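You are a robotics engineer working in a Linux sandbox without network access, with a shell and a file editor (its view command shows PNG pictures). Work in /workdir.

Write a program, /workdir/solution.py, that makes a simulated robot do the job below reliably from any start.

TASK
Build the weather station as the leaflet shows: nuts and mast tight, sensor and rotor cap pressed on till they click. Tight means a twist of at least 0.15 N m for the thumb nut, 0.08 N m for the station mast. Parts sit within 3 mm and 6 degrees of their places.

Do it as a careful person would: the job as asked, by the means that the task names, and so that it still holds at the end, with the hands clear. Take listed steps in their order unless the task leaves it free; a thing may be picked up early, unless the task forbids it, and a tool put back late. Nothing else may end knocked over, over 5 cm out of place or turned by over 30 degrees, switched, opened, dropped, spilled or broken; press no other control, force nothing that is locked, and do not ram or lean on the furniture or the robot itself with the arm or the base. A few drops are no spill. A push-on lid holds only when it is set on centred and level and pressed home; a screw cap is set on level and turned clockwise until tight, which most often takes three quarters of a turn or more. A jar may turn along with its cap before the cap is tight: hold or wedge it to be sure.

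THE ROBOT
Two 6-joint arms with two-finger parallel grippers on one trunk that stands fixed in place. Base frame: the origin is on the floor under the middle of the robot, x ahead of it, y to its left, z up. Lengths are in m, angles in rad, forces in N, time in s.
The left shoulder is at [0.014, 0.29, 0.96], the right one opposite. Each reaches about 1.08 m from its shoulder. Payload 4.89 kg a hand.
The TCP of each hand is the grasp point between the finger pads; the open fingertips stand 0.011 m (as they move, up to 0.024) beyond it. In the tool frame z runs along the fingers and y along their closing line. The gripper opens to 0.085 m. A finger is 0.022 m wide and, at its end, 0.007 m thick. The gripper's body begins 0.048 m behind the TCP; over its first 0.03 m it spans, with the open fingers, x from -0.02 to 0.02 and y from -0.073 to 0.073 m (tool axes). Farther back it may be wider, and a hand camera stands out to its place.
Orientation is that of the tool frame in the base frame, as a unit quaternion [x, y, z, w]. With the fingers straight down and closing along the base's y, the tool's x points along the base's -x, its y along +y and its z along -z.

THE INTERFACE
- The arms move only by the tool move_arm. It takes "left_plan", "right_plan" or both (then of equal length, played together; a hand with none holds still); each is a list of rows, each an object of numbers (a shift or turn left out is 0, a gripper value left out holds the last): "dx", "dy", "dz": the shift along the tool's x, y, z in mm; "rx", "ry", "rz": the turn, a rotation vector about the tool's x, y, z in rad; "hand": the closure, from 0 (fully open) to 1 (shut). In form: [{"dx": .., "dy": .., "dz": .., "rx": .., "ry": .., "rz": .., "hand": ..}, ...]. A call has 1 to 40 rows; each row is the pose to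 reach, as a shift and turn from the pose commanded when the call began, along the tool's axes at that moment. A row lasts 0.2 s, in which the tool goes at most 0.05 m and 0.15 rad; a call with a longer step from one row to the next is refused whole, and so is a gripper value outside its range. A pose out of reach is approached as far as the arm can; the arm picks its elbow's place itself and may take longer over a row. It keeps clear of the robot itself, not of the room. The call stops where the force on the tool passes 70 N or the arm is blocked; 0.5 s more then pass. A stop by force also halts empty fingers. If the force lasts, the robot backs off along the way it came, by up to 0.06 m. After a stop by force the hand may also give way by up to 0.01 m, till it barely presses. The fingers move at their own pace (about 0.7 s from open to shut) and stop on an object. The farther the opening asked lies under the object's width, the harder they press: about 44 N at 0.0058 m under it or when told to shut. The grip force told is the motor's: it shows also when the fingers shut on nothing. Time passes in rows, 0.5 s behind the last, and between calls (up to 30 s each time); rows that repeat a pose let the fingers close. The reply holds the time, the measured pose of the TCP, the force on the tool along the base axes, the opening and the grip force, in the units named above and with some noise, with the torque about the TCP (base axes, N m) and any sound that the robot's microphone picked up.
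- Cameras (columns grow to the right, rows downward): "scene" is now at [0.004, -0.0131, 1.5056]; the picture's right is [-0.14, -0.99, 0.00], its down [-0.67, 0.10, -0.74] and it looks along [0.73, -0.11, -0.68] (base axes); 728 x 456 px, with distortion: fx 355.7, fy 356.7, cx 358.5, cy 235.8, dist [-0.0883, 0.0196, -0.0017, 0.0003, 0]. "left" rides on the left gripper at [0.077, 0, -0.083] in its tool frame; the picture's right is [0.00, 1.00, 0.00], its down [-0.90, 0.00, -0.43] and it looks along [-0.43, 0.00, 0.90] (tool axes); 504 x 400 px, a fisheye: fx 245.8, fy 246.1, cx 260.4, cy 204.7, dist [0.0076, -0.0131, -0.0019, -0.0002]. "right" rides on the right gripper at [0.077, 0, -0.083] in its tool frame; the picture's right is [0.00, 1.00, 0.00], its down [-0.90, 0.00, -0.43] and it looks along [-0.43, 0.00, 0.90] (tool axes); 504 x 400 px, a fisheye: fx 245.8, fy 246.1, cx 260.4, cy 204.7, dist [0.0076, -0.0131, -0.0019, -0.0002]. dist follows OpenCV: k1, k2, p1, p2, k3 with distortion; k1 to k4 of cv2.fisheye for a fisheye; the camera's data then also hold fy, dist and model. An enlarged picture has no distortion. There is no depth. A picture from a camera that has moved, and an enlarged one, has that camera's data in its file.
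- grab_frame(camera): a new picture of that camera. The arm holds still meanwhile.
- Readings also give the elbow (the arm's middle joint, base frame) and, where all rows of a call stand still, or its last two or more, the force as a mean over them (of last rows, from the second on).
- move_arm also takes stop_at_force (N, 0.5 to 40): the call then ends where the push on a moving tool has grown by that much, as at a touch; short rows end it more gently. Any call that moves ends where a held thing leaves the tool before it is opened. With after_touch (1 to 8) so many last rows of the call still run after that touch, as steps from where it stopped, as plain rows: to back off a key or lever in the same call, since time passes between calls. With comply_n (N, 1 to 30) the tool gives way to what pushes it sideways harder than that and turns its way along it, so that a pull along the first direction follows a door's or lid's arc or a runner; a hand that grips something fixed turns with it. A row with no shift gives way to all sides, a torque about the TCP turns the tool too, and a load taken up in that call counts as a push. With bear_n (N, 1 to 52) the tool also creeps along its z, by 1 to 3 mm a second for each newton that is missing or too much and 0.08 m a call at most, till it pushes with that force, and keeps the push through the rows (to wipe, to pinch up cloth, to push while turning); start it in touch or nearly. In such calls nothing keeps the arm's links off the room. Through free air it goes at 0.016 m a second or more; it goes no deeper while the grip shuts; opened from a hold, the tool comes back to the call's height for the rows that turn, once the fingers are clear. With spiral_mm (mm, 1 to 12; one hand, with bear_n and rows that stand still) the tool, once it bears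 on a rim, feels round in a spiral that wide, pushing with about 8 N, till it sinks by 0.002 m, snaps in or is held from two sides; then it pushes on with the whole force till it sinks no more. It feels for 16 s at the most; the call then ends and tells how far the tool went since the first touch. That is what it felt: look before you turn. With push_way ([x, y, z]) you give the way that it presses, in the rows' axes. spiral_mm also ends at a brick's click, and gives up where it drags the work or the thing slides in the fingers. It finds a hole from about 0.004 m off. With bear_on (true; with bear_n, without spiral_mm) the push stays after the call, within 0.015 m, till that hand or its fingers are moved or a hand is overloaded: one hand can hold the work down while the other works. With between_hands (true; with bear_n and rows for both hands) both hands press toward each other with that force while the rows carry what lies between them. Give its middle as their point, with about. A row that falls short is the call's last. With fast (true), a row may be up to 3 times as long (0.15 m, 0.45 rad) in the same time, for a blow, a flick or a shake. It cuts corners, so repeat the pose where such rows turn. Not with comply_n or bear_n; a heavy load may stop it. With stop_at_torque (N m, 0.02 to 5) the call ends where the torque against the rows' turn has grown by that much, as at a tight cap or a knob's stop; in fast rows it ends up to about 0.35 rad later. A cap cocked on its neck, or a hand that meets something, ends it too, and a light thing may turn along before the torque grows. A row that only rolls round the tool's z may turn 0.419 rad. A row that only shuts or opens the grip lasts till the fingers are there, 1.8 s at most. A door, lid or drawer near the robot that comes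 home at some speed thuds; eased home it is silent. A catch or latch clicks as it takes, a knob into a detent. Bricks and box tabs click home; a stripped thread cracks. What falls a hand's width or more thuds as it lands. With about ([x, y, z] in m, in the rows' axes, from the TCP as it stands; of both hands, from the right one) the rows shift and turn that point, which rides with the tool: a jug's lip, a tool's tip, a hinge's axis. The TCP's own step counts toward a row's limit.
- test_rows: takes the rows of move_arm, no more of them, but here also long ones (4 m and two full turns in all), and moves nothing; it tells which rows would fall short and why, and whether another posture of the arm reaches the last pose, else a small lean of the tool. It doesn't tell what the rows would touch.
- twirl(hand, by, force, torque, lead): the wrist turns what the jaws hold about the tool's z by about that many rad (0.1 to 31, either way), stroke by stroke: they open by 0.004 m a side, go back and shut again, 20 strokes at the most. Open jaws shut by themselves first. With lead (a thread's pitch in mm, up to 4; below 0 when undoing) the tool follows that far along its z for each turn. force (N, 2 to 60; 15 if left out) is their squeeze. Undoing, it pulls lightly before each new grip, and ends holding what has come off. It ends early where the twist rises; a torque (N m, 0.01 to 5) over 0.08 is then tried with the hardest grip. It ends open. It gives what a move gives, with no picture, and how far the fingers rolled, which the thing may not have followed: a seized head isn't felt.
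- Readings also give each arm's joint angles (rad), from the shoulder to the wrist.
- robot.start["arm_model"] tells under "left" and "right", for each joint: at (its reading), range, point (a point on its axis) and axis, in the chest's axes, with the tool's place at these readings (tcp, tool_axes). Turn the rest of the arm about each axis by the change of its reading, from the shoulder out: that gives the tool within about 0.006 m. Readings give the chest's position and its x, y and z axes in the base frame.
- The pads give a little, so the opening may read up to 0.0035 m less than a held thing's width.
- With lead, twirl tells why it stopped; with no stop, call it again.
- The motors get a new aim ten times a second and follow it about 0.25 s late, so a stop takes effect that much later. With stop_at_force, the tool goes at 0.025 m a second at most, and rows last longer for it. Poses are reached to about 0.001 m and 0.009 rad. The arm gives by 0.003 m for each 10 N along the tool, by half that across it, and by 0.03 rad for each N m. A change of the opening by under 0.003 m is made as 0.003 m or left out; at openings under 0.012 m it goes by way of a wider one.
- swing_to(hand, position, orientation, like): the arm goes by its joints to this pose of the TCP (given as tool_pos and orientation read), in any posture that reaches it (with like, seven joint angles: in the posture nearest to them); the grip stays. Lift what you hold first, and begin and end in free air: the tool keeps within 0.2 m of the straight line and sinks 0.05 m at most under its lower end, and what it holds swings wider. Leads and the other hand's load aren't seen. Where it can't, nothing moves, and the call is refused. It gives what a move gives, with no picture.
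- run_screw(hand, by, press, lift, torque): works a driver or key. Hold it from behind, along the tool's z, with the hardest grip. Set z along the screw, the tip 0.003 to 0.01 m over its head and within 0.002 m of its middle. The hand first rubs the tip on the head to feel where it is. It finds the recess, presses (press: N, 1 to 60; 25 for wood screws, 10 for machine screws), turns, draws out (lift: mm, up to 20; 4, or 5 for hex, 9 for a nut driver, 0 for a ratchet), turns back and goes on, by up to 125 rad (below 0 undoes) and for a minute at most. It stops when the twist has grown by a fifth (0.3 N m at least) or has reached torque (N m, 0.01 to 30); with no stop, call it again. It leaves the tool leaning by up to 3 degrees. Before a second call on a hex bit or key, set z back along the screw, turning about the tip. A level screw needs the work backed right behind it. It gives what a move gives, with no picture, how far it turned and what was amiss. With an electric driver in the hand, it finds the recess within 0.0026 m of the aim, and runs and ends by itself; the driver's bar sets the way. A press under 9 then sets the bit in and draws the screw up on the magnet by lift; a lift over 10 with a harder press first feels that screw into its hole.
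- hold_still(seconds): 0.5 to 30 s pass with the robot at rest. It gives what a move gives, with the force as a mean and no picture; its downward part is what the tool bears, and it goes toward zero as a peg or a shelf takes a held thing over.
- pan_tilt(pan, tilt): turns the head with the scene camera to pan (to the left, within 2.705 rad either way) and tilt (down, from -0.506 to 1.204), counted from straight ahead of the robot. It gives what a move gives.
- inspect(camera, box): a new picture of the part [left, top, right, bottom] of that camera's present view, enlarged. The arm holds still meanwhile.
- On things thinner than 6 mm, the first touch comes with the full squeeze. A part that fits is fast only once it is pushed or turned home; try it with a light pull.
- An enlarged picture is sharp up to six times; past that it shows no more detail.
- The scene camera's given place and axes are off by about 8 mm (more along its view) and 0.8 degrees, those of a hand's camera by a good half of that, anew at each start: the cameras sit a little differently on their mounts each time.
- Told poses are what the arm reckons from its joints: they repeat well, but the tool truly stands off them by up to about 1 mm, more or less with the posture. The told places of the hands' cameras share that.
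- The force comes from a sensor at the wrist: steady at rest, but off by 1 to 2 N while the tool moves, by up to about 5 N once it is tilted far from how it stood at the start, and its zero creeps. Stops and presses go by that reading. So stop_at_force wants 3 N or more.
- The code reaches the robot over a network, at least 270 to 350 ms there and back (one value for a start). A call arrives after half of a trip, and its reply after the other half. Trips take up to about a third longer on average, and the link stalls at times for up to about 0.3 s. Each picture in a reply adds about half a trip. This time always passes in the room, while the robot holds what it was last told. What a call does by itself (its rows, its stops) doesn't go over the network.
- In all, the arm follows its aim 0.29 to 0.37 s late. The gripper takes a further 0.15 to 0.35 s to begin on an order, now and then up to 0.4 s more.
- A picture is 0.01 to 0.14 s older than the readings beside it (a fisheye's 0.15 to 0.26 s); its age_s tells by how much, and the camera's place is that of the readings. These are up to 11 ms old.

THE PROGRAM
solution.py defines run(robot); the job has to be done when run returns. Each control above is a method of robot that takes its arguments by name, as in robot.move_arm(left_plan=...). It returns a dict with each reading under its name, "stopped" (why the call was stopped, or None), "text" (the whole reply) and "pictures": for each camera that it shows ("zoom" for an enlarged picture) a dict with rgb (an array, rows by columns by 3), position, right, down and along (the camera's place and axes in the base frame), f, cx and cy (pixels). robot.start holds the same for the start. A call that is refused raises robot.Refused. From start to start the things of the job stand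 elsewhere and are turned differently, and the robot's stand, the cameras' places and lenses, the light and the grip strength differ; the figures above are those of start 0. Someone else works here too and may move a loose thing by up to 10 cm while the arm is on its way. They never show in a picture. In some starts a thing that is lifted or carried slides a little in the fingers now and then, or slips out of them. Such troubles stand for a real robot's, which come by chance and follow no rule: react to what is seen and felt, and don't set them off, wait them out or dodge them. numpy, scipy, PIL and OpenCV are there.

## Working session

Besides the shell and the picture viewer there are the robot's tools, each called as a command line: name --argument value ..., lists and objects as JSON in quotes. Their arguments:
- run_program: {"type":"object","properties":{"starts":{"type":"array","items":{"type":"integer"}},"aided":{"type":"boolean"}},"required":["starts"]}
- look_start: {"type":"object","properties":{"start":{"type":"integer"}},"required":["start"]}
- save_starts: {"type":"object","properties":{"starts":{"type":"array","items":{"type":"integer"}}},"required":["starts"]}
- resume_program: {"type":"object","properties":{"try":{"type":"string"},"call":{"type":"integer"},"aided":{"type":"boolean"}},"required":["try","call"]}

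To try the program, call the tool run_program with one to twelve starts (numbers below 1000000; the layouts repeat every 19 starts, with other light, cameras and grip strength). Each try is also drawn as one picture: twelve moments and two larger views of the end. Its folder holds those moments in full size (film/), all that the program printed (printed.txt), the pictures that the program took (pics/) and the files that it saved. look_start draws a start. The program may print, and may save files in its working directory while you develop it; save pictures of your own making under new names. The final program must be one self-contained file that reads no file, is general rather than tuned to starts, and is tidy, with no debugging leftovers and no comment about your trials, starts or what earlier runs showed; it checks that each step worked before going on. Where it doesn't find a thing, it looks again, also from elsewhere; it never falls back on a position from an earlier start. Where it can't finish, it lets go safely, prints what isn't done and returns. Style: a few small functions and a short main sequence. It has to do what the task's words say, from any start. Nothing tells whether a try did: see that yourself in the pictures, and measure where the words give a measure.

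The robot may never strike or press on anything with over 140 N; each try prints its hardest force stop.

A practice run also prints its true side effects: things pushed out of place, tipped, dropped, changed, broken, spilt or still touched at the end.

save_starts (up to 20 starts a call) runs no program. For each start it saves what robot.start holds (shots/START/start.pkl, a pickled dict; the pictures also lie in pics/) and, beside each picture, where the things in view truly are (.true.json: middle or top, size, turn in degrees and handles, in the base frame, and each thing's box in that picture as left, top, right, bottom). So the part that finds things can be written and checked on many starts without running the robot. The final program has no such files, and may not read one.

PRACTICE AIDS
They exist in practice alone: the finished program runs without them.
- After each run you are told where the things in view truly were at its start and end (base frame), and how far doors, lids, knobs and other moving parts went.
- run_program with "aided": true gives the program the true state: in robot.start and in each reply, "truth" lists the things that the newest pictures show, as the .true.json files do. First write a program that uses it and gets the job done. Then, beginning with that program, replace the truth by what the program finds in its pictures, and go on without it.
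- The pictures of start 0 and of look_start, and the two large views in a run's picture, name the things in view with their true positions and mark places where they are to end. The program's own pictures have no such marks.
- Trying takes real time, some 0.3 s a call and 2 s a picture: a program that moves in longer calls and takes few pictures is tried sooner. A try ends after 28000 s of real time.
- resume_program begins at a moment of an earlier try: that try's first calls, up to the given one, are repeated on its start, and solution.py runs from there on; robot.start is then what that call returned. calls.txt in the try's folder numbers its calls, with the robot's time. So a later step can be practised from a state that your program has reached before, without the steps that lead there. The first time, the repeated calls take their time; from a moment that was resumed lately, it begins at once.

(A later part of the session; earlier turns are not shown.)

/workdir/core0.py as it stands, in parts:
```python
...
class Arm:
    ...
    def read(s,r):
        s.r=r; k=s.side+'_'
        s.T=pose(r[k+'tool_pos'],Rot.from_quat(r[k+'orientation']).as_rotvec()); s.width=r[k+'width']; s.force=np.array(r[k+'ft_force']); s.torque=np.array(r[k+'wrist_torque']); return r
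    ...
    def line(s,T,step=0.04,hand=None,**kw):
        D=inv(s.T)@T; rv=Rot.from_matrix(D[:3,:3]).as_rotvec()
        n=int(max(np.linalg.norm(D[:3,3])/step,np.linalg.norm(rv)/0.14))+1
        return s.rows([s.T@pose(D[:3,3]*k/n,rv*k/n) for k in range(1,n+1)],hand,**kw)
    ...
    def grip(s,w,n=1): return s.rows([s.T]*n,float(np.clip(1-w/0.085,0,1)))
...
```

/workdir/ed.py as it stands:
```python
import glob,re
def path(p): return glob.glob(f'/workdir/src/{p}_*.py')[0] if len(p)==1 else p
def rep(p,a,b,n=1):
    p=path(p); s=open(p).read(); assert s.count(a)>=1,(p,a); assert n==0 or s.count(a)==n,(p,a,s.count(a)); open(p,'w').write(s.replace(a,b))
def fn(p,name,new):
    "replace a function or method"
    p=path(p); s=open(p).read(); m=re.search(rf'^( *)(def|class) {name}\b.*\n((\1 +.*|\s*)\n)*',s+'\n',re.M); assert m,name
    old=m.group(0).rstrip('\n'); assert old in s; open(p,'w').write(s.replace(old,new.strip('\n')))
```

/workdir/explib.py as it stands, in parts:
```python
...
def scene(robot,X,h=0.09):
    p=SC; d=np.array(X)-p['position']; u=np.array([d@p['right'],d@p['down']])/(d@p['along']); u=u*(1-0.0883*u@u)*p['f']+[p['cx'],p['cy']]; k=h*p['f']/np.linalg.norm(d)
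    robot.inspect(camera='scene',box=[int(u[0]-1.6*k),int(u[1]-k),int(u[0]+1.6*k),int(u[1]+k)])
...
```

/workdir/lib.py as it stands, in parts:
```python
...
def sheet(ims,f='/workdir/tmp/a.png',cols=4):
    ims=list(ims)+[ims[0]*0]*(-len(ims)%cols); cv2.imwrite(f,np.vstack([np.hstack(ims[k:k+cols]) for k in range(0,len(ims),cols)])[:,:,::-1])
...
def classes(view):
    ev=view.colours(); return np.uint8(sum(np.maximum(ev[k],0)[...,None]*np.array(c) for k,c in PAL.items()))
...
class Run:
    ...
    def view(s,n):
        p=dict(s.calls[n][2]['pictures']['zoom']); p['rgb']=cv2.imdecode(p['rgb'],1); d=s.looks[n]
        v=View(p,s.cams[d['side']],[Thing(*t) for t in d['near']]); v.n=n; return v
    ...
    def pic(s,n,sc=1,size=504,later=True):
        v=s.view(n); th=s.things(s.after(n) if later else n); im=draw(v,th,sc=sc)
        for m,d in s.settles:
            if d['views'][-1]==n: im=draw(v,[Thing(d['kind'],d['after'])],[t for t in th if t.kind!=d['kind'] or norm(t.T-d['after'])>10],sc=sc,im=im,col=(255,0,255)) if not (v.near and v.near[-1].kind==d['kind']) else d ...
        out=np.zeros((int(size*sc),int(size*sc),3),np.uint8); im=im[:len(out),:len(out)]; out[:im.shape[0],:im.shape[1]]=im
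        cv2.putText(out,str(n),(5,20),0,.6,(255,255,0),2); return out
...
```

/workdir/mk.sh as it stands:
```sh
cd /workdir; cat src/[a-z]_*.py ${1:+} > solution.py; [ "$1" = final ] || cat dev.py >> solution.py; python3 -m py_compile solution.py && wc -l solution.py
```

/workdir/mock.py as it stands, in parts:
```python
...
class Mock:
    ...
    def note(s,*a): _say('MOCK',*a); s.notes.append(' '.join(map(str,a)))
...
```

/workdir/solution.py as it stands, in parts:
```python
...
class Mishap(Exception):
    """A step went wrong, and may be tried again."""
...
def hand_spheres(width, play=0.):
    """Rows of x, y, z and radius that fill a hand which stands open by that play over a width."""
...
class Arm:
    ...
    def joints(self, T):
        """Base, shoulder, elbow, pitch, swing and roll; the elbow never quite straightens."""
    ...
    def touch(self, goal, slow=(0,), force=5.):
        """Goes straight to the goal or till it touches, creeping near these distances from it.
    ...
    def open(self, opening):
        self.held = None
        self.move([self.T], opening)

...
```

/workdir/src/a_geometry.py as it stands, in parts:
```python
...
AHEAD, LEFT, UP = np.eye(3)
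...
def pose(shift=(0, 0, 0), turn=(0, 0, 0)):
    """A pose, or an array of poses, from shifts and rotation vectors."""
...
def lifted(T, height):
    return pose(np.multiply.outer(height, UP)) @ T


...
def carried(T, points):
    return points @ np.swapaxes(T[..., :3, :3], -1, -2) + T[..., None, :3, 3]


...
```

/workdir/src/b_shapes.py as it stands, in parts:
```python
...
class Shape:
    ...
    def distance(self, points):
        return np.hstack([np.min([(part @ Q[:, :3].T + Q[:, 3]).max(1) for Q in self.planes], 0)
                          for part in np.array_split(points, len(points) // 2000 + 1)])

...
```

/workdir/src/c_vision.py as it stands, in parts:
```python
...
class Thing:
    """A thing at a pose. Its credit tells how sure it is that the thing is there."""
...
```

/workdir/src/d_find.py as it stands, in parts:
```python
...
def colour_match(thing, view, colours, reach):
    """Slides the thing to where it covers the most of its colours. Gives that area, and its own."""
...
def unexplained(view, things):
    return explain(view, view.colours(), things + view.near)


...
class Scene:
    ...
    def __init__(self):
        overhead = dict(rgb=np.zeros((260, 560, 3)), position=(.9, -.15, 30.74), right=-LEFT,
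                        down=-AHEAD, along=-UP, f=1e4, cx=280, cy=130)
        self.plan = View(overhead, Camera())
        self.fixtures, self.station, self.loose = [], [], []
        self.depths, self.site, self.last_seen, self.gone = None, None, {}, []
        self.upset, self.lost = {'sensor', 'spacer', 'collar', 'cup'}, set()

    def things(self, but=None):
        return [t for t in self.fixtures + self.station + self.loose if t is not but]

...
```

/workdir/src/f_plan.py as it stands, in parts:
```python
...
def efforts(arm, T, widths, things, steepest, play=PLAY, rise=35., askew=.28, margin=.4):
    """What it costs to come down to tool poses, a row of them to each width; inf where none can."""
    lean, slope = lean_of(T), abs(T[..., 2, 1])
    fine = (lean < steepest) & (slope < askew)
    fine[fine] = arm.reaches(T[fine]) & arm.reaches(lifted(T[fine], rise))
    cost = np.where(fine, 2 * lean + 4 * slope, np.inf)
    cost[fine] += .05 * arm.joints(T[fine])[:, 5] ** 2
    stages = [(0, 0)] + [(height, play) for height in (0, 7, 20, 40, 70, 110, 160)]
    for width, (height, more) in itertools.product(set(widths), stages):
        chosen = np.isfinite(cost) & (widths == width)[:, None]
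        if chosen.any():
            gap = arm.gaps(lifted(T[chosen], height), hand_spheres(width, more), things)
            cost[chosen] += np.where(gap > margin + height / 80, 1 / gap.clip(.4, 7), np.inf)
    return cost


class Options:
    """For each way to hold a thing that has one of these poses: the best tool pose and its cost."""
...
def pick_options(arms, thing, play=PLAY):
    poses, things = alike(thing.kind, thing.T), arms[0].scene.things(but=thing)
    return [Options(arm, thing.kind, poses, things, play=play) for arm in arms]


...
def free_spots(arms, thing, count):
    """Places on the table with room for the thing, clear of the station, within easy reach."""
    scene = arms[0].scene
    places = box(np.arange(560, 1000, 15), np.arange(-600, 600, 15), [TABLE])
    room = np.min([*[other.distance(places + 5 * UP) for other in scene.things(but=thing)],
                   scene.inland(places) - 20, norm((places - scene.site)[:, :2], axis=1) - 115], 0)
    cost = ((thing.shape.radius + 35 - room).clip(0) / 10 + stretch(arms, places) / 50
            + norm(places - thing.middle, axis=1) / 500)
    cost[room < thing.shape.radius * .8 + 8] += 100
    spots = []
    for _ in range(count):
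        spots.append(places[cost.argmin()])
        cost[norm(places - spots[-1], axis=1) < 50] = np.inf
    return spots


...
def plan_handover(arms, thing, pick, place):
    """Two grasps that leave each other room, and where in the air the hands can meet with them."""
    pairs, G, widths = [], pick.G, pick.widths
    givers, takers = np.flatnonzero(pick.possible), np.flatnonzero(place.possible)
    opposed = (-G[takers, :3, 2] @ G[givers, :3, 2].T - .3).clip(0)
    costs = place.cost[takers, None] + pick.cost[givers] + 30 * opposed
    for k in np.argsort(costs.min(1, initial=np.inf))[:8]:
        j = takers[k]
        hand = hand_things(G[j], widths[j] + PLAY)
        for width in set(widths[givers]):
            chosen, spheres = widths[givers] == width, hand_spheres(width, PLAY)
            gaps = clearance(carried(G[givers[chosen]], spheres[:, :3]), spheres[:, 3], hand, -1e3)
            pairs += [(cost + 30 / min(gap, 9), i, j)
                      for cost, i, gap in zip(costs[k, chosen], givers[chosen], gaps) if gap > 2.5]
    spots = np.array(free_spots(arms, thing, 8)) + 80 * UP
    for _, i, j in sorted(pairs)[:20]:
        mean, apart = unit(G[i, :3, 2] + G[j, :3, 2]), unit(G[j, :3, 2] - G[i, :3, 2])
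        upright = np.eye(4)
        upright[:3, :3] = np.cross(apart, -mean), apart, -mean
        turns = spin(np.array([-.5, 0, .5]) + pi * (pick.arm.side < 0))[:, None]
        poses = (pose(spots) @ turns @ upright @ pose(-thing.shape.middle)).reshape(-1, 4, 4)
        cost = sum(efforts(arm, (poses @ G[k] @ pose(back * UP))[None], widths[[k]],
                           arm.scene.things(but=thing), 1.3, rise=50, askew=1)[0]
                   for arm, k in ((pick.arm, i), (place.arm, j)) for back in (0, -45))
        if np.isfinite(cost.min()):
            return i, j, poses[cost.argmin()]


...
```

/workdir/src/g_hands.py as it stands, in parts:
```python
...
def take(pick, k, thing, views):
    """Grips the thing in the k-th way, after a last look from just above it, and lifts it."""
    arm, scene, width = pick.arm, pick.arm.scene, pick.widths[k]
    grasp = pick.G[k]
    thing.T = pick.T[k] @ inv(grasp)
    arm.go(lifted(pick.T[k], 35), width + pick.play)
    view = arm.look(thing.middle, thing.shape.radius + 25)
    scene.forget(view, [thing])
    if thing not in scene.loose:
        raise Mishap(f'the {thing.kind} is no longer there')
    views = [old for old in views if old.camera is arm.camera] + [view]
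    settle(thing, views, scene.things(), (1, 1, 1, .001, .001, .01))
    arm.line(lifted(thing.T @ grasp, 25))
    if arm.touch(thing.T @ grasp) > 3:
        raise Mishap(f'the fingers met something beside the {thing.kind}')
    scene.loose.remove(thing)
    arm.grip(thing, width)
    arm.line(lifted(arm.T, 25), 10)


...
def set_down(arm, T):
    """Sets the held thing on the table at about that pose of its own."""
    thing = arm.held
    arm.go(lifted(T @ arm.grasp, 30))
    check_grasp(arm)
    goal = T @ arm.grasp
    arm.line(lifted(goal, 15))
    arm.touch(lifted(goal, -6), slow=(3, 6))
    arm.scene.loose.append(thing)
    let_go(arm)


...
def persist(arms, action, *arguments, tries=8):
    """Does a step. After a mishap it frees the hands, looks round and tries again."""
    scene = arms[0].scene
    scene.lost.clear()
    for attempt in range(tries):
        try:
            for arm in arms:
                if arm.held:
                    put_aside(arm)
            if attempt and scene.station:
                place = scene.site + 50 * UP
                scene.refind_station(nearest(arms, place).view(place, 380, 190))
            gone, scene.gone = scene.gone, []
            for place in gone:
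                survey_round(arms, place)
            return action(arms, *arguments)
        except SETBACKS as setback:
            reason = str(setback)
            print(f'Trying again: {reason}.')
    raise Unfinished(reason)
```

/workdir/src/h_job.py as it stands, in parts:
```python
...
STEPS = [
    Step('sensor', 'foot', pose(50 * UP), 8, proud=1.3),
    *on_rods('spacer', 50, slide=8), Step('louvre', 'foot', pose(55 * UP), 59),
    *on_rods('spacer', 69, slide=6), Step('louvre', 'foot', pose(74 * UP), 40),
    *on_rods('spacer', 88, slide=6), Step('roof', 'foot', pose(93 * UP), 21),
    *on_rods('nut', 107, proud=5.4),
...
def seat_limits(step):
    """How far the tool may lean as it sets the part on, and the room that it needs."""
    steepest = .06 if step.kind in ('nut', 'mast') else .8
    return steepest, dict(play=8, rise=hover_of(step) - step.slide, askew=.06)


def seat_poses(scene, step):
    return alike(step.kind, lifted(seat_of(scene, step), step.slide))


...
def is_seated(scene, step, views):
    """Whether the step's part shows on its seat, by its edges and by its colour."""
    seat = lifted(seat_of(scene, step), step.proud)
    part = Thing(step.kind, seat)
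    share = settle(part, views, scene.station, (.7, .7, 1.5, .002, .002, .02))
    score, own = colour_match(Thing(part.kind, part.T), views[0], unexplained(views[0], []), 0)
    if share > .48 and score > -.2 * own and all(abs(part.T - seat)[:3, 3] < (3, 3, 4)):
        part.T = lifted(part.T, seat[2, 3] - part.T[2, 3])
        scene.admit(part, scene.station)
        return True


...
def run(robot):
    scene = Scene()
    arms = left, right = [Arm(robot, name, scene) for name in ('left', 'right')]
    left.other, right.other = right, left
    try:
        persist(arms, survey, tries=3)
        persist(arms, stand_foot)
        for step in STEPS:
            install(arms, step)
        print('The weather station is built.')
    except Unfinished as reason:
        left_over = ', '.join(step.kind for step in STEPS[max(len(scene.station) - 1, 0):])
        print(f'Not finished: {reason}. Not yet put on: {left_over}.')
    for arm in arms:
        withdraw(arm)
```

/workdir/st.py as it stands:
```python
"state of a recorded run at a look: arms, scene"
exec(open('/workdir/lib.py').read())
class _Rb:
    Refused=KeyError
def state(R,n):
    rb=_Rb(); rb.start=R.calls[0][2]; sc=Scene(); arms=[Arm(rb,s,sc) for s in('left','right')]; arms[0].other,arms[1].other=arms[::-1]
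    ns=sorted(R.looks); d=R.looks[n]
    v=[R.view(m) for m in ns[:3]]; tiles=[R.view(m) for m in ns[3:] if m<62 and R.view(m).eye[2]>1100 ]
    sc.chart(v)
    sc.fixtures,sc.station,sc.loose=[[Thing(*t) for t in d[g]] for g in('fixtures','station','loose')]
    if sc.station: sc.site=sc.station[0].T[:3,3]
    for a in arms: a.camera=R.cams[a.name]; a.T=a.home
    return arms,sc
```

View /workdir/tmp/a.png

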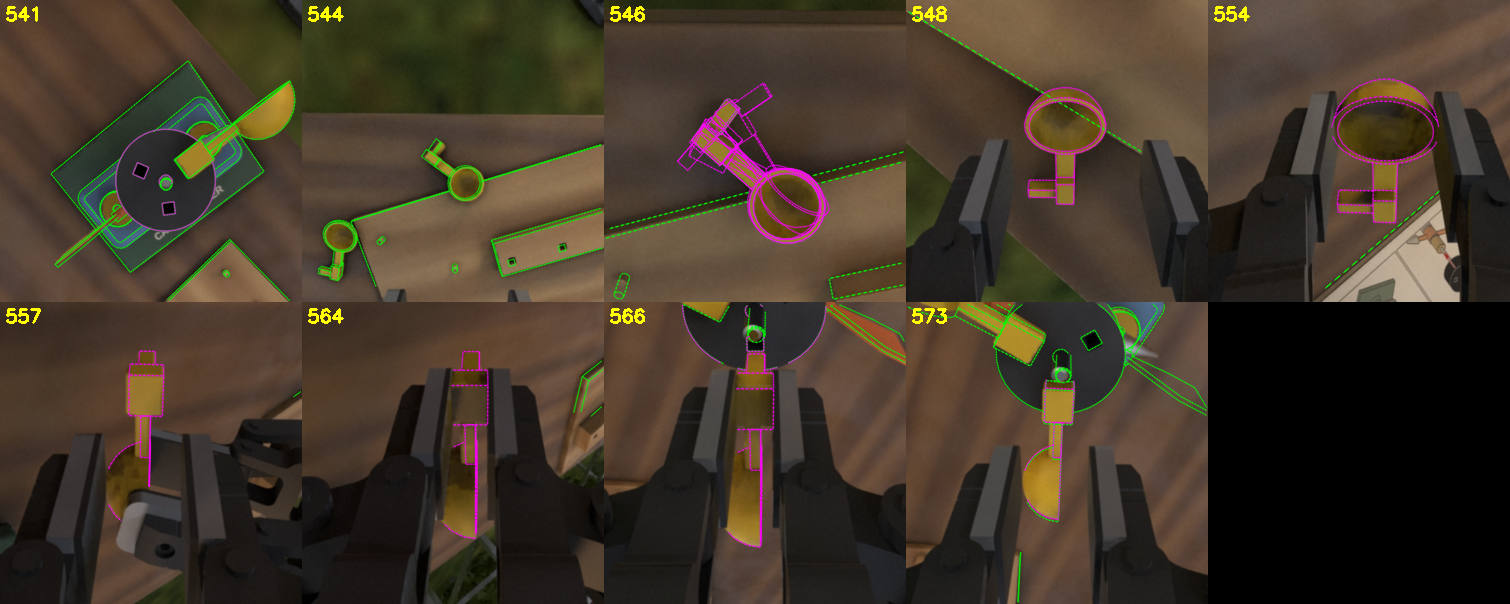

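```bash
cd /workdir; cat > tmp/s1.py <<'E'
exec(open('/workdir/lib.py').read())
import re,glob,collections
st=collections.defaultdict(list); ims=[]
for d in sorted(glob.glob('runs/02[89]_*')):
    R=Run(d[5:]); L=open(d+'/log.txt').read()
    for m in re.finditer(r'(\d+) +[\d.]+ +[\d.]+ += is_seated +(\w+)#\d+ \(([v\d ]+)\) -> (\w+)',L):
        n=int(m[1]); vs=[int(v[1:]) for v in m[3].split()]; s=[q for k,q in R.settles if k==n and q['kind']==m[2]][-1]
        v=R.view(vs[0]); score,own=colour_match(Thing(m[2],s['after']),v,unexplained(v,[]),0)
        st[m[2]].append((round(score/own,2),round(s['share'],2),m[4],d[-3:],vs))
        if s['share']>.48 and score/own<-.1 and len(ims)<20: ims+=[R.pic(vs[0],.5),cv2.resize(classes(v),(252,252))]
for k,v in st.items():
    ok=sorted(x for x in v if x[2]=='True'); print(k,len(ok),'lowest colour',[x[0] for x in ok[:6]],'lowest share',sorted(x[1] for x in ok)[:4]); print('    rejected',[x[:2]+x[3:] for x in v if x[2]!='True'])
sheet(ims,cols=6)
E
python tmp/s1.py
```

```text
sensor 20 lowest colour [np.float64(0.0), np.float64(0.06), np.float64(0.08), np.float64(0.09), np.float64(0.18), np.float64(0.18)] lowest share [np.float64(0.72), np.float64(0.74), np.float64(0.75), np.float64(0.76)]
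    rejected [(np.float64(-0.21), np.float64(0.78), '216', [174])]
spacer 120 lowest colour [np.float64(0.13), np.float64(0.21), np.float64(0.25), np.float64(0.28), np.float64(0.33), np.float64(0.35)] lowest share [np.float64(0.72), np.float64(0.72), np.float64(0.73), np.float64(0.73)]
    rejected []
louvre 40 lowest colour [np.float64(0.77), np.float64(0.8), np.float64(0.81), np.float64(0.81), np.float64(0.81), np.float64(0.82)] lowest share [np.float64(0.64), np.float64(0.68), np.float64(0.7), np.float64(0.72)]
    rejected []
roof 20 lowest colour [np.float64(0.78), np.float64(0.82), np.float64(0.82), np.float64(0.83), np.float64(0.85), np.float64(0.88)] lowest share [np.float64(0.64), np.float64(0.69), np.float64(0.71), np.float64(0.72)]
    rejected [(np.float64(-0.99), np.float64(0.36), '214', [359, 361]), (np.float64(-0.99), np.float64(0.3), '214', [377, 379]), (np.float64(-0.99), np.float64(0.33), '214', [395, 397])]
nut 40 lowest colour [np.float64(0.56), np.float64(0.56), np.float64(0.56), np.float64(0.58), np.float64(0.58), np.float64(0.59)] lowest share [np.float64(0.66), np.float64(0.66), np.float64(0.67), np.float64(0.67)]
    rejected []
mast 20 lowest colour [np.float64(0.09), np.float64(0.18), np.float64(0.18), np.float64(0.19), np.float64(0.2), np.float64(0.2)] lowest share [np.float64(0.64), np.float64(0.64), np.float64(0.65), np.float64(0.66)]
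    rejected []
vane 20 lowest colour [np.float64(0.35), np.float64(0.48), np.float64(0.49), np.float64(0.5), np.float64(0.52), np.float64(0.53)] lowest share [np.float64(0.72), np.float64(0.74), np.float64(0.74), np.float64(0.76)]
    rejected [(np.float64(-0.83), np.float64(0.2), '209', [468, 470])]
collar 20 lowest colour [np.float64(0.23), np.float64(0.25), np.float64(0.25), np.float64(0.25), np.float64(0.26), np.float64(0.26)] lowest share [np.float64(0.76), np.float64(0.79), np.float64(0.79), np.float64(0.8)]
    rejected [(np.float64(-1.0), np.float64(0.3), '214', [554, 556])]
hub 20 lowest colour [np.float64(0.72), np.float64(0.73), np.float64(0.76), np.float64(0.8), np.float64(0.8), np.float64(0.8)] lowest share [np.float64(0.89), np.float64(0.91), np.float64(0.91), np.float64(0.91)]
    rejected [(np.float64(-0.95), np.float64(0.17), '209', [525, 527]), (np.float64(-0.92), np.float64(0.19), '214', [595, 597])]
cup 59 lowest colour [np.float64(0.7), np.float64(0.71), np.float64(0.72), np.float64(0.73), np.float64(0.73), np.float64(0.73)] lowest share [np.float64(0.53), np.float64(0.54), np.float64(0.59), np.float64(0.59)]
    rejected [(np.float64(-0.97), np.float64(0.25), '210', [464, 466]), (np.float64(-1.0), np.float64(0.16), '224', [517, 519])]
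cap 19 lowest colour [np.float64(0.16), np.float64(0.25), np.float64(0.27), np.float64(0.32), np.float64(0.34), np.float64(0.37)] lowest share [np.float64(0.73), np.float64(0.76), np.float64(0.77), np.float64(0.79)]
    rejected [(np.float64(-0.41), np.float64(0.79), '224', [672])]
```

View /workdir/tmp/a.png

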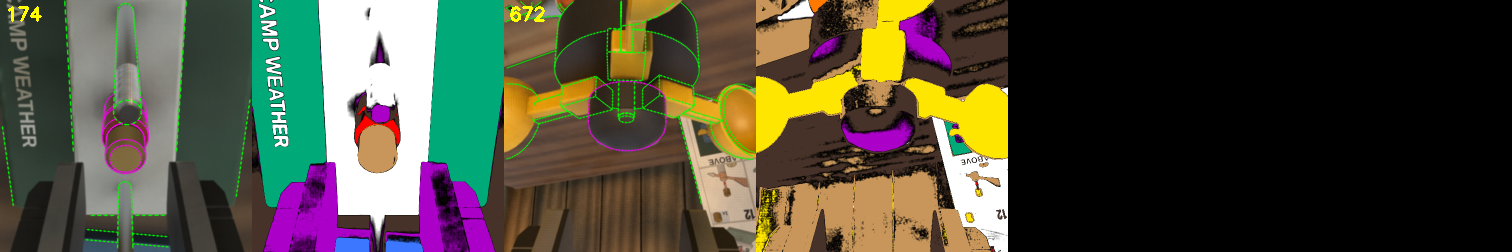

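```bash
cd /workdir; sed -e "s/02\[89\]_/02[3-7]_/" -e "s/; print(k,len(ok).*\]); print('    rej/; print(k,len(ok),'low',[(float(x[0]),float(x[1])) for x in ok[:3]]); print('    rej/" -e "s/x\[:2\]+x\[3:\]/(float(x[0]),float(x[1]),x[3])/" -e "s/^sheet.*//" tmp/s1.py > tmp/s2.py; python tmp/s2.py
```

```text
sensor 20 low [(0.07, 0.84), (0.08, 0.82), (0.08, 0.87)]
    rejected []
spacer 117 low [(0.12, 0.85), (0.3, 0.84), (0.35, 0.82)]
    rejected [(-0.5, 0.18, '123'), (-0.78, 0.15, '123'), (0.1, 0.4, '123'), (-0.27, 0.33, '123'), (0.12, 0.38, '123'), (-0.22, 0.3, '123'), (-0.34, 0.32, '123'), (-0.23, 0.32, '123'), (0.01, 0.27, '123'), (-0.33, 0.27, '123'), (0.08, 0.31, '123'), (-0.39, 0.26, '123'), (-0.29, 0.33, '123'), (-0.59, 0.07, '130'), (-0.74, 0.11, '143'), (-0.67, 0.1, '144'), (-0.55, 0.1, '146')]
louvre 40 low [(0.61, 0.85), (0.73, 0.75), (0.76, 0.73)]
    rejected []
roof 18 low [(0.76, 0.78), (0.82, 0.85), (0.84, 0.73)]
    rejected [(-0.99, 0.37, '115'), (-0.99, 0.26, '130')]
nut 37 low [(0.55, 0.68), (0.56, 0.67), (0.57, 0.67)]
    rejected [(-1.0, 0.1, '115'), (-1.0, 0.22, '115'), (-1.0, 0.12, '115'), (-1.0, 0.2, '115'), (0.44, 0.66, '115')]
mast 18 low [(0.11, 0.7), (0.13, 0.67), (0.16, 0.65)]
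    rejected []
vane 18 low [(0.42, 0.83), (0.45, 0.83), (0.46, 0.75)]
    rejected []
collar 18 low [(0.21, 0.85), (0.22, 0.85), (0.22, 0.9)]
    rejected [(-1.0, 0.31, '128')]
hub 18 low [(0.75, 0.91), (0.75, 0.92), (0.76, 0.94)]
    rejected []
cup 51 low [(0.69, 0.68), (0.73, 0.61), (0.73, 0.65)]
    rejected [(-1.0, 0.11, '122'), (-1.0, 0.28, '115'), (-1.0, 0.18, '115'), (-1.0, 0.26, '115'), (-1.0, 0.12, '115'), (-1.0, 0.27, '115'), (-0.99, 0.14, '115'), (0.72, 0.29, '144'), (0.42, 0.16, '146'), (-0.88, 0.17, '151')]
cap 17 low [(0.18, 0.86), (0.28, 0.77), (0.28, 0.87)]
    rejected [(0.2, 0.22, '128'), (0.37, 0.12, '128')]
```

```bash
cd /workdir; cat > tmp/r1.py <<'E'
exec(open('/workdir/st.py').read())
R=Run('029_start214'); arms,sc=state(R,369); a=arms[0]; a.note(R.calls[371][2]); print(a.T.round(2),R.calls[371][2]['left_wrist_torque'],R.calls[370][2]['left_wrist_torque'],R.calls[371][2]['left_ft_force'],R.calls[370][2]['left_ft_force'])
print(R.calls[389][2]['left_wrist_torque'],R.calls[388][2]['left_wrist_torque'],R.calls[389][2]['left_ft_force'],R.calls[388][2]['left_ft_force'])
sp=hand_spheres(54,10)
for t in sc.things():
    d=t.distance(carried(a.T,sp[:,:3]))-sp[:,3]
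    if d.min()<12: print(t.kind,t.T[:3,3].round(),[(sp[j].round().tolist(),d[j].round(1)) for j in np.argsort(d)[:2]])
sheet([R.pic(n,.8) for n in (365,369)],cols=2)
E
python tmp/r1.py
```

```text
[[-1.400e-01  9.900e-01 -0.000e+00  8.486e+02]
 [ 9.900e-01  1.400e-01  1.000e-02 -4.530e+01]
 [ 1.000e-02  0.000e+00 -1.000e+00  7.677e+02]
 [ 0.000e+00  0.000e+00  0.000e+00  1.000e+00]] [0.0, 0.05, -0.01] [-0.04, -0.05, 0.01] [0.4, -0.2, 2.2] [-0.3, 0.1, 0.8]
[0.04, 0.08, 0.0] [0.04, 0.07, 0.01] [0.2, -0.6, 1.5] [0.5, -0.4, 0.9]
foot [745. -45. 740.] [([11.0, -39.0, 20.0, 0.0], np.float64(3.2)), ([8.0, -36.0, 17.0, 4.0], np.float64(3.7))]
louvre [745. -45. 795.] [([7.0, -55.0, -38.0, 12.0], np.float64(8.8)), ([-7.0, -55.0, -38.0, 12.0], np.float64(10.7))]
louvre [745. -46. 814.] [([0.0, -52.0, -58.0, 19.0], np.float64(5.6)), ([7.0, -55.0, -38.0, 12.0], np.float64(9.1))]
roof [846. -25. 740.] [([11.0, 32.0, 20.0, 0.0], np.float64(4.4)), ([8.0, 36.0, 17.0, 4.0], np.float64(4.4))]
```

View /workdir/tmp/a.png

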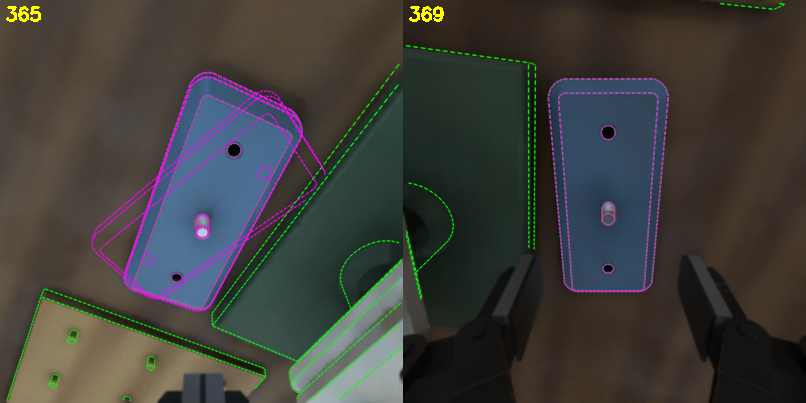

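```bash
cd /workdir; cat > tmp/e3.py <<'E'
import sys; sys.path.insert(0,'/workdir')
from ed import *
rep('h',"score > -.2 * own","score > -.6 * own")
rep('d',"""        self.upset, self.lost = {'sensor', 'spacer', 'collar', 'cup'}, set()
""","""        self.upset = {'sensor', 'spacer', 'collar', 'cup'}
        self.begin_step()

    def begin_step(self):
        \"\"\"A step keeps track of the kinds it lost, the grips that failed and the spots it used.\"\"\"
        self.lost, self.failed_grips, self.used_spots = set(), [], []
""")
rep('g',"    scene.lost.clear()\n","    scene.begin_step()\n")
rep('g',"""    arm.line(lifted(thing.T @ grasp, 25))
    if arm.touch(thing.T @ grasp) > 3:
        raise Mishap(f'the fingers met something beside the {thing.kind}')
    scene.loose.remove(thing)
    arm.grip(thing, width)
    arm.line(lifted(arm.T, 25), 10)
""","""    goal = thing.T @ grasp
    arm.line(lifted(goal, 25))
    try:
        if arm.touch(goal) > 3:
            raise Mishap(f'the fingers met something beside the {thing.kind}')
        scene.loose.remove(thing)
        arm.grip(thing, width)
    except Mishap:
        scene.failed_grips.append(goal)
        raise
    arm.line(lifted(arm.T, 25), 10)
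""")
rep('g',"""    arm.touch(lifted(goal, -6), slow=(3, 6))
""","""    arm.touch(lifted(goal, -6), slow=(3, 6))
    arm.scene.used_spots.append(thing.middle)
""")
rep('f',"""    cost[fine] += .05 * arm.joints(T[fine])[:, 5] ** 2
""","""    cost[fine] += .05 * arm.joints(T[fine])[:, 5] ** 2
    for failed in arm.scene.failed_grips:
        D = inv(failed) @ T[fine]
        cost[fine] += 3 * ((norm(D[:, :3, 3], axis=1) < 15) & (abs(D[:, 1, 1]) * D[:, 2, 2] > .98))
""")
rep('f',"""    cost[room < thing.shape.radius * .8 + 8] += 100
""","""    cost[room < thing.shape.radius * .8 + 8] += 100
    for used in scene.used_spots:
        cost += 2 * (norm((places - used)[:, :2], axis=1) < 70)
""")
rep('f',"""    spots = np.array(free_spots(arms, thing, 8)) + 80 * UP
    for _, i, j in sorted(pairs)[:20]:
""","""    spots = np.array(free_spots(arms, thing, 24))
    choices = spots[:8] + 80 * UP, *[spots + height * UP for height in (80, 180, 300)]
    for places, (_, i, j) in itertools.product(choices, sorted(pairs)[:12]):
""")
rep('f',"poses = (pose(spots) @ turns","poses = (pose(places) @ turns")
E
python tmp/e3.py; ./mk.sh; cat > tmp/h2.py <<'E'
exec(open('/workdir/st.py').read())
import time
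R=Run('029_start220')
for n in (631,661):
    arms,sc=state(R,n)
    cup=[t for t in sc.loose if t.kind=='cup'][0]
    step=STEPS[18]; steepest,limits=seat_limits(step)
    picks=pick_options(arms,cup); places=[Options(a,'cup',seat_poses(sc,step),sc.things(but=cup),steepest,**limits) for a in arms]
    for p,q in zip(picks,places[::-1]):
        t0=time.process_time(); r=plan_handover(arms,cup,p,q); print(n,p.arm.name,r and (r[:2],r[2][:3,3].round()),round(time.process_time()-t0,1))
E
python tmp/h2.py; grep -h "plan_handover.*-> (" runs/02[89]_*/log.txt | sed 's/.*-> //' | awk '{print $2}' | sort | uniq -c
```

```text
2059 solution.py
631 left None 0.1
631 right ((np.int64(1085), np.int64(24)), array([ 749., -272.,  915.])) 2.3
661 left ((np.int64(1727), np.int64(24)), array([697., 189., 827.])) 0.6
661 right ((np.int64(1085), np.int64(24)), array([ 749., -272.,  915.])) 2.3
     35 24
     28 25
```

```bash
cd /workdir; (OMP_NUM_THREADS=1 SLIP=0.003 python mock.py 19 21 23 25 27 29 31 33 35 37 > tmp/oa.txt 2>&1 &  OMP_NUM_THREADS=1 SLIP=0.003 python mock.py 20 22 24 26 28 30 32 34 36 > tmp/ob.txt 2>&1; wait); cat tmp/oa.txt tmp/ob.txt | cut -c1-420
```

```text
Still running in the background as job /tmp/bash_jobs.1000/ea4c7f5dc23b (pid 11251).
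```

```bash
cd /workdir; cat tmp/oa.txt tmp/ob.txt | sed -e 's/The weather station is built./OK/' -e 's/ mem [0-9]*//' | cut -c1-380
```

```text
19 on:20 cpu 151 the sensor slipped. | OK | calls 658 t 1604 cpu 151 []
21 on:20 cpu 143 the louvre slipped. | OK | calls 613 t 1481 cpu 294 []
23 on:20 cpu 145 the vane slipped. | OK | calls 620 t 1491 cpu 439 []
25 on:20 cpu 116 OK | calls 597 t 1442 cpu 556 []
27 on:20 cpu 152 the nut slipped. | the vane slipped.x2 | OK | calls 740 t 1739 cpu 708 ['spiral nut 1.34']
29 on:20 cpu 136 OK | calls 635 t 1502 cpu 844 []
31 on:20 cpu 145 the cup slipped. | OK | calls 642 t 1510 cpu 989 []
33 on:20 cpu 146 the louvre slipped. | the cup slipped. | OK | calls 664 t 1593 cpu 1135 []
35 on:0 cpu 50 the louvre slipped. | Not finished: no sensor is to be found. Not yet put on: sensor, spacer, spacer, louvre, spacer, spacer, louvre, spacer, spacer, roof, nut, nut, mast, vane, collar, hub, cup, cup, cup, cap. | calls 259 t 573 cpu 1185 []
37 on:9 cpu 91 the roof slipped. | Not finished: no roof is to be found. Not yet put on: roof, nut, nut, mast, vane, collar, hub, cup, cup, cup, cap. | calls 475 t 1028 cpu 1276 []
20 on:20 cpu 163 the roof slipped. | the cup slipped. | OK | calls 670 t 1599 cpu 164 ["HIT {'hand hits spacer[-7.0, 36.0, -34.0, 12.0]'}", "HIT {'hand hits spacer[-7.0, 30.0, -34.0, 12.0]'}"]
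22 on:20 cpu 160 the spacer slipped. | OK | calls 669 t 1582 cpu 324 []
24 on:20 cpu 143 the cup slipped. | OK | calls 634 t 1505 cpu 467 []
26 on:20 cpu 157 the vane slipped. | the cup slipped.x2 | OK | calls 724 t 1655 cpu 624 ["HIT {'louvre hits cap'}"]
28 on:20 cpu 128 the cup slipped. | OK | calls 667 t 1581 cpu 752 ['spiral collar 1.02']
30 on:20 cpu 138 the spacer slipped. | OK | calls 630 t 1520 cpu 890 ['spiral louvre 1.17']
32 on:20 cpu 146 the spacer slipped. | OK | calls 637 t 1540 cpu 1036 ['spiral collar 0.95']
34 on:20 cpu 144 the louvre slipped.x2 | the spacer slipped. | OK | calls 680 t 1604 cpu 1181 []
36 on:20 cpu 122 OK | calls 609 t 1466 cpu 1303 []
```

```bash
cd /workdir; grep -E "MOCK|sensor|Mishap" tmp/mock35.txt | grep -v settle | cut -c1-210 | head -20; echo; grep -A14 "MOCK slip" tmp/mock37.txt | grep -v settle | cut -c1-210; tail -n 1 tmp/mock37.txt | cut -c1-100; grep -B6 -A3 HIT tmp/mock20.txt | grep -v settle | cut -c1-160
```

```text
  56  108.4 1147.8     discover +sensor(697.3,20.7,7.9 up-0.00 c0.94) +nut(698.7,192.8,-0.0 up1.00 c1.27) +spacer(837.1,11.8,7.4 up0.00 c1.14)
  78  152.7 1154.9       MOCK slip louvre(720.8,32.6,14.0 up-1.00)
  79  154.4 1154.9     ! set_down Mishap('the louvre slipped')
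  79  154.4 1154.9   ! relay Mishap('the louvre slipped')
  79  154.4 1154.9 ! stand_foot Mishap('the louvre slipped')
 104  199.4 1159.3 > mount  sensor#1 23:06:11
 104  199.4 1159.3   > look_over  sensor#1
 106  202.1 1159.5   > bring  sensor#1
 106  202.1 1159.5     > find  sensor
 106  202.1 1159.5       > examine  sensor(697.3,20.7,7.9 up-0.00 c0.94)
 111  214.4 1164.7           locate -sensor(697.3,20.7,7.9 up-0.00 c0.94)
 257  568.2 1184.7     ! find Unfinished('no sensor is to be found')
 257  568.2 1184.7   ! bring Unfinished('no sensor is to be found')
 257  568.2 1184.7 ! mount Unfinished('no sensor is to be found')

 312  632.3 1256.8   MOCK slip roof(679.3,-20.6,26.0 up-1.00)
 313  635.6 1256.8     [move_arm left {}] z=160.8 w=0.0 F=[0, 0, 0] the held thing left the tool | thud
 313  635.6 1256.8 ! mount Mishap('the roof slipped')
 315  638.7 1256.9 > survey_round  [655.2, 14.8, 889.3]
 317  640.4 1257.4 > mount  roof#10 23:07:50
 317  640.4 1257.4   > look_over  roof#10
 321  644.8 1258.3     = is_seated  roof#10 (v319 v321) -> None
 321  644.8 1258.3   > bring  roof#10
 321  644.8 1258.3     > find  roof
 473 1022.7 1275.6     ! find Unfinished('no roof is to be found')
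 473 1022.7 1275.6   ! bring Unfinished('no roof is to be found')
 473 1022.7 1275.6 ! mount Unfinished('no roof is to be found')
 475 1028.3 1275.6 END foot(654.9,14.9,0.1 up1.00 c1.43) sensor(654.9,14.9,50.1 up1.00) spacer(690.7,1.8,50.0 up1.00) spacer(619.5,28.0,50.2 up1.00) louvre(654.9,14.9,55.1 up1.00) spacer(690.7,1.8,69.0 up1.00) 
 475 1028.3 1275.6 END foot(654.9,14.9,0.1 up1.00 c1.43) sensor(654.9,14.9,50.1 up1.00) spacer(690.7
 251  500.1  74.2           locate +spacer(875.2,292.0,7.6 up-0.00 c1.37) -spacer(875.1,292.1,7.7 up0.00 c1.37)
 251  500.1  74.2       < examine -> (spacer(875.2,292.0,7.6 up-0.00 c1.37) (v249 v251))
 251  500.1  74.2     < find -> (spacer(875.2,292.0,7.6 up-0.00 c1.37) (v249 v251))
 251  500.1  75.1     = best_pair (left:145 right:0) (left:75 right:75) -> (left:145 left:75 322)
 251  500.1  75.1     > take left:145 322 spacer(875.2,292.0,7.6 up-0.00 c1.37) (v249 v251)
 254  505.7  75.6       MOCK HIT {'hand hits spacer[-7.0, 36.0, -34.0, 12.0]'}
 255  508.2  75.6         [move_arm left {'stop_at_force': 5.0}] z=23.9 w=25.0 F=[0, 0, 0] 
 255  508.2  75.6       = touch left [875.4,317.5,23.9 lean1.05] -> 0.08
 255  508.2  75.7       MOCK HIT {'hand hits spacer[-7.0, 30.0, -34.0, 12.0]'}
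 257  511.4  75.7   < bring -> left
 258  516.9  75.9   > check_grasp left
```

```bash
cd /workdir; ./mk.sh; cp -r src old/src_030; awk 'length>100 {print FILENAME": "FNR": "length}' src/*.py; df -h /workdir | tail -1; du -sh runs
```

```text
2059 solution.py
/dev/vda        252G  8.4G   73G  11% /
6.8G	runs
```

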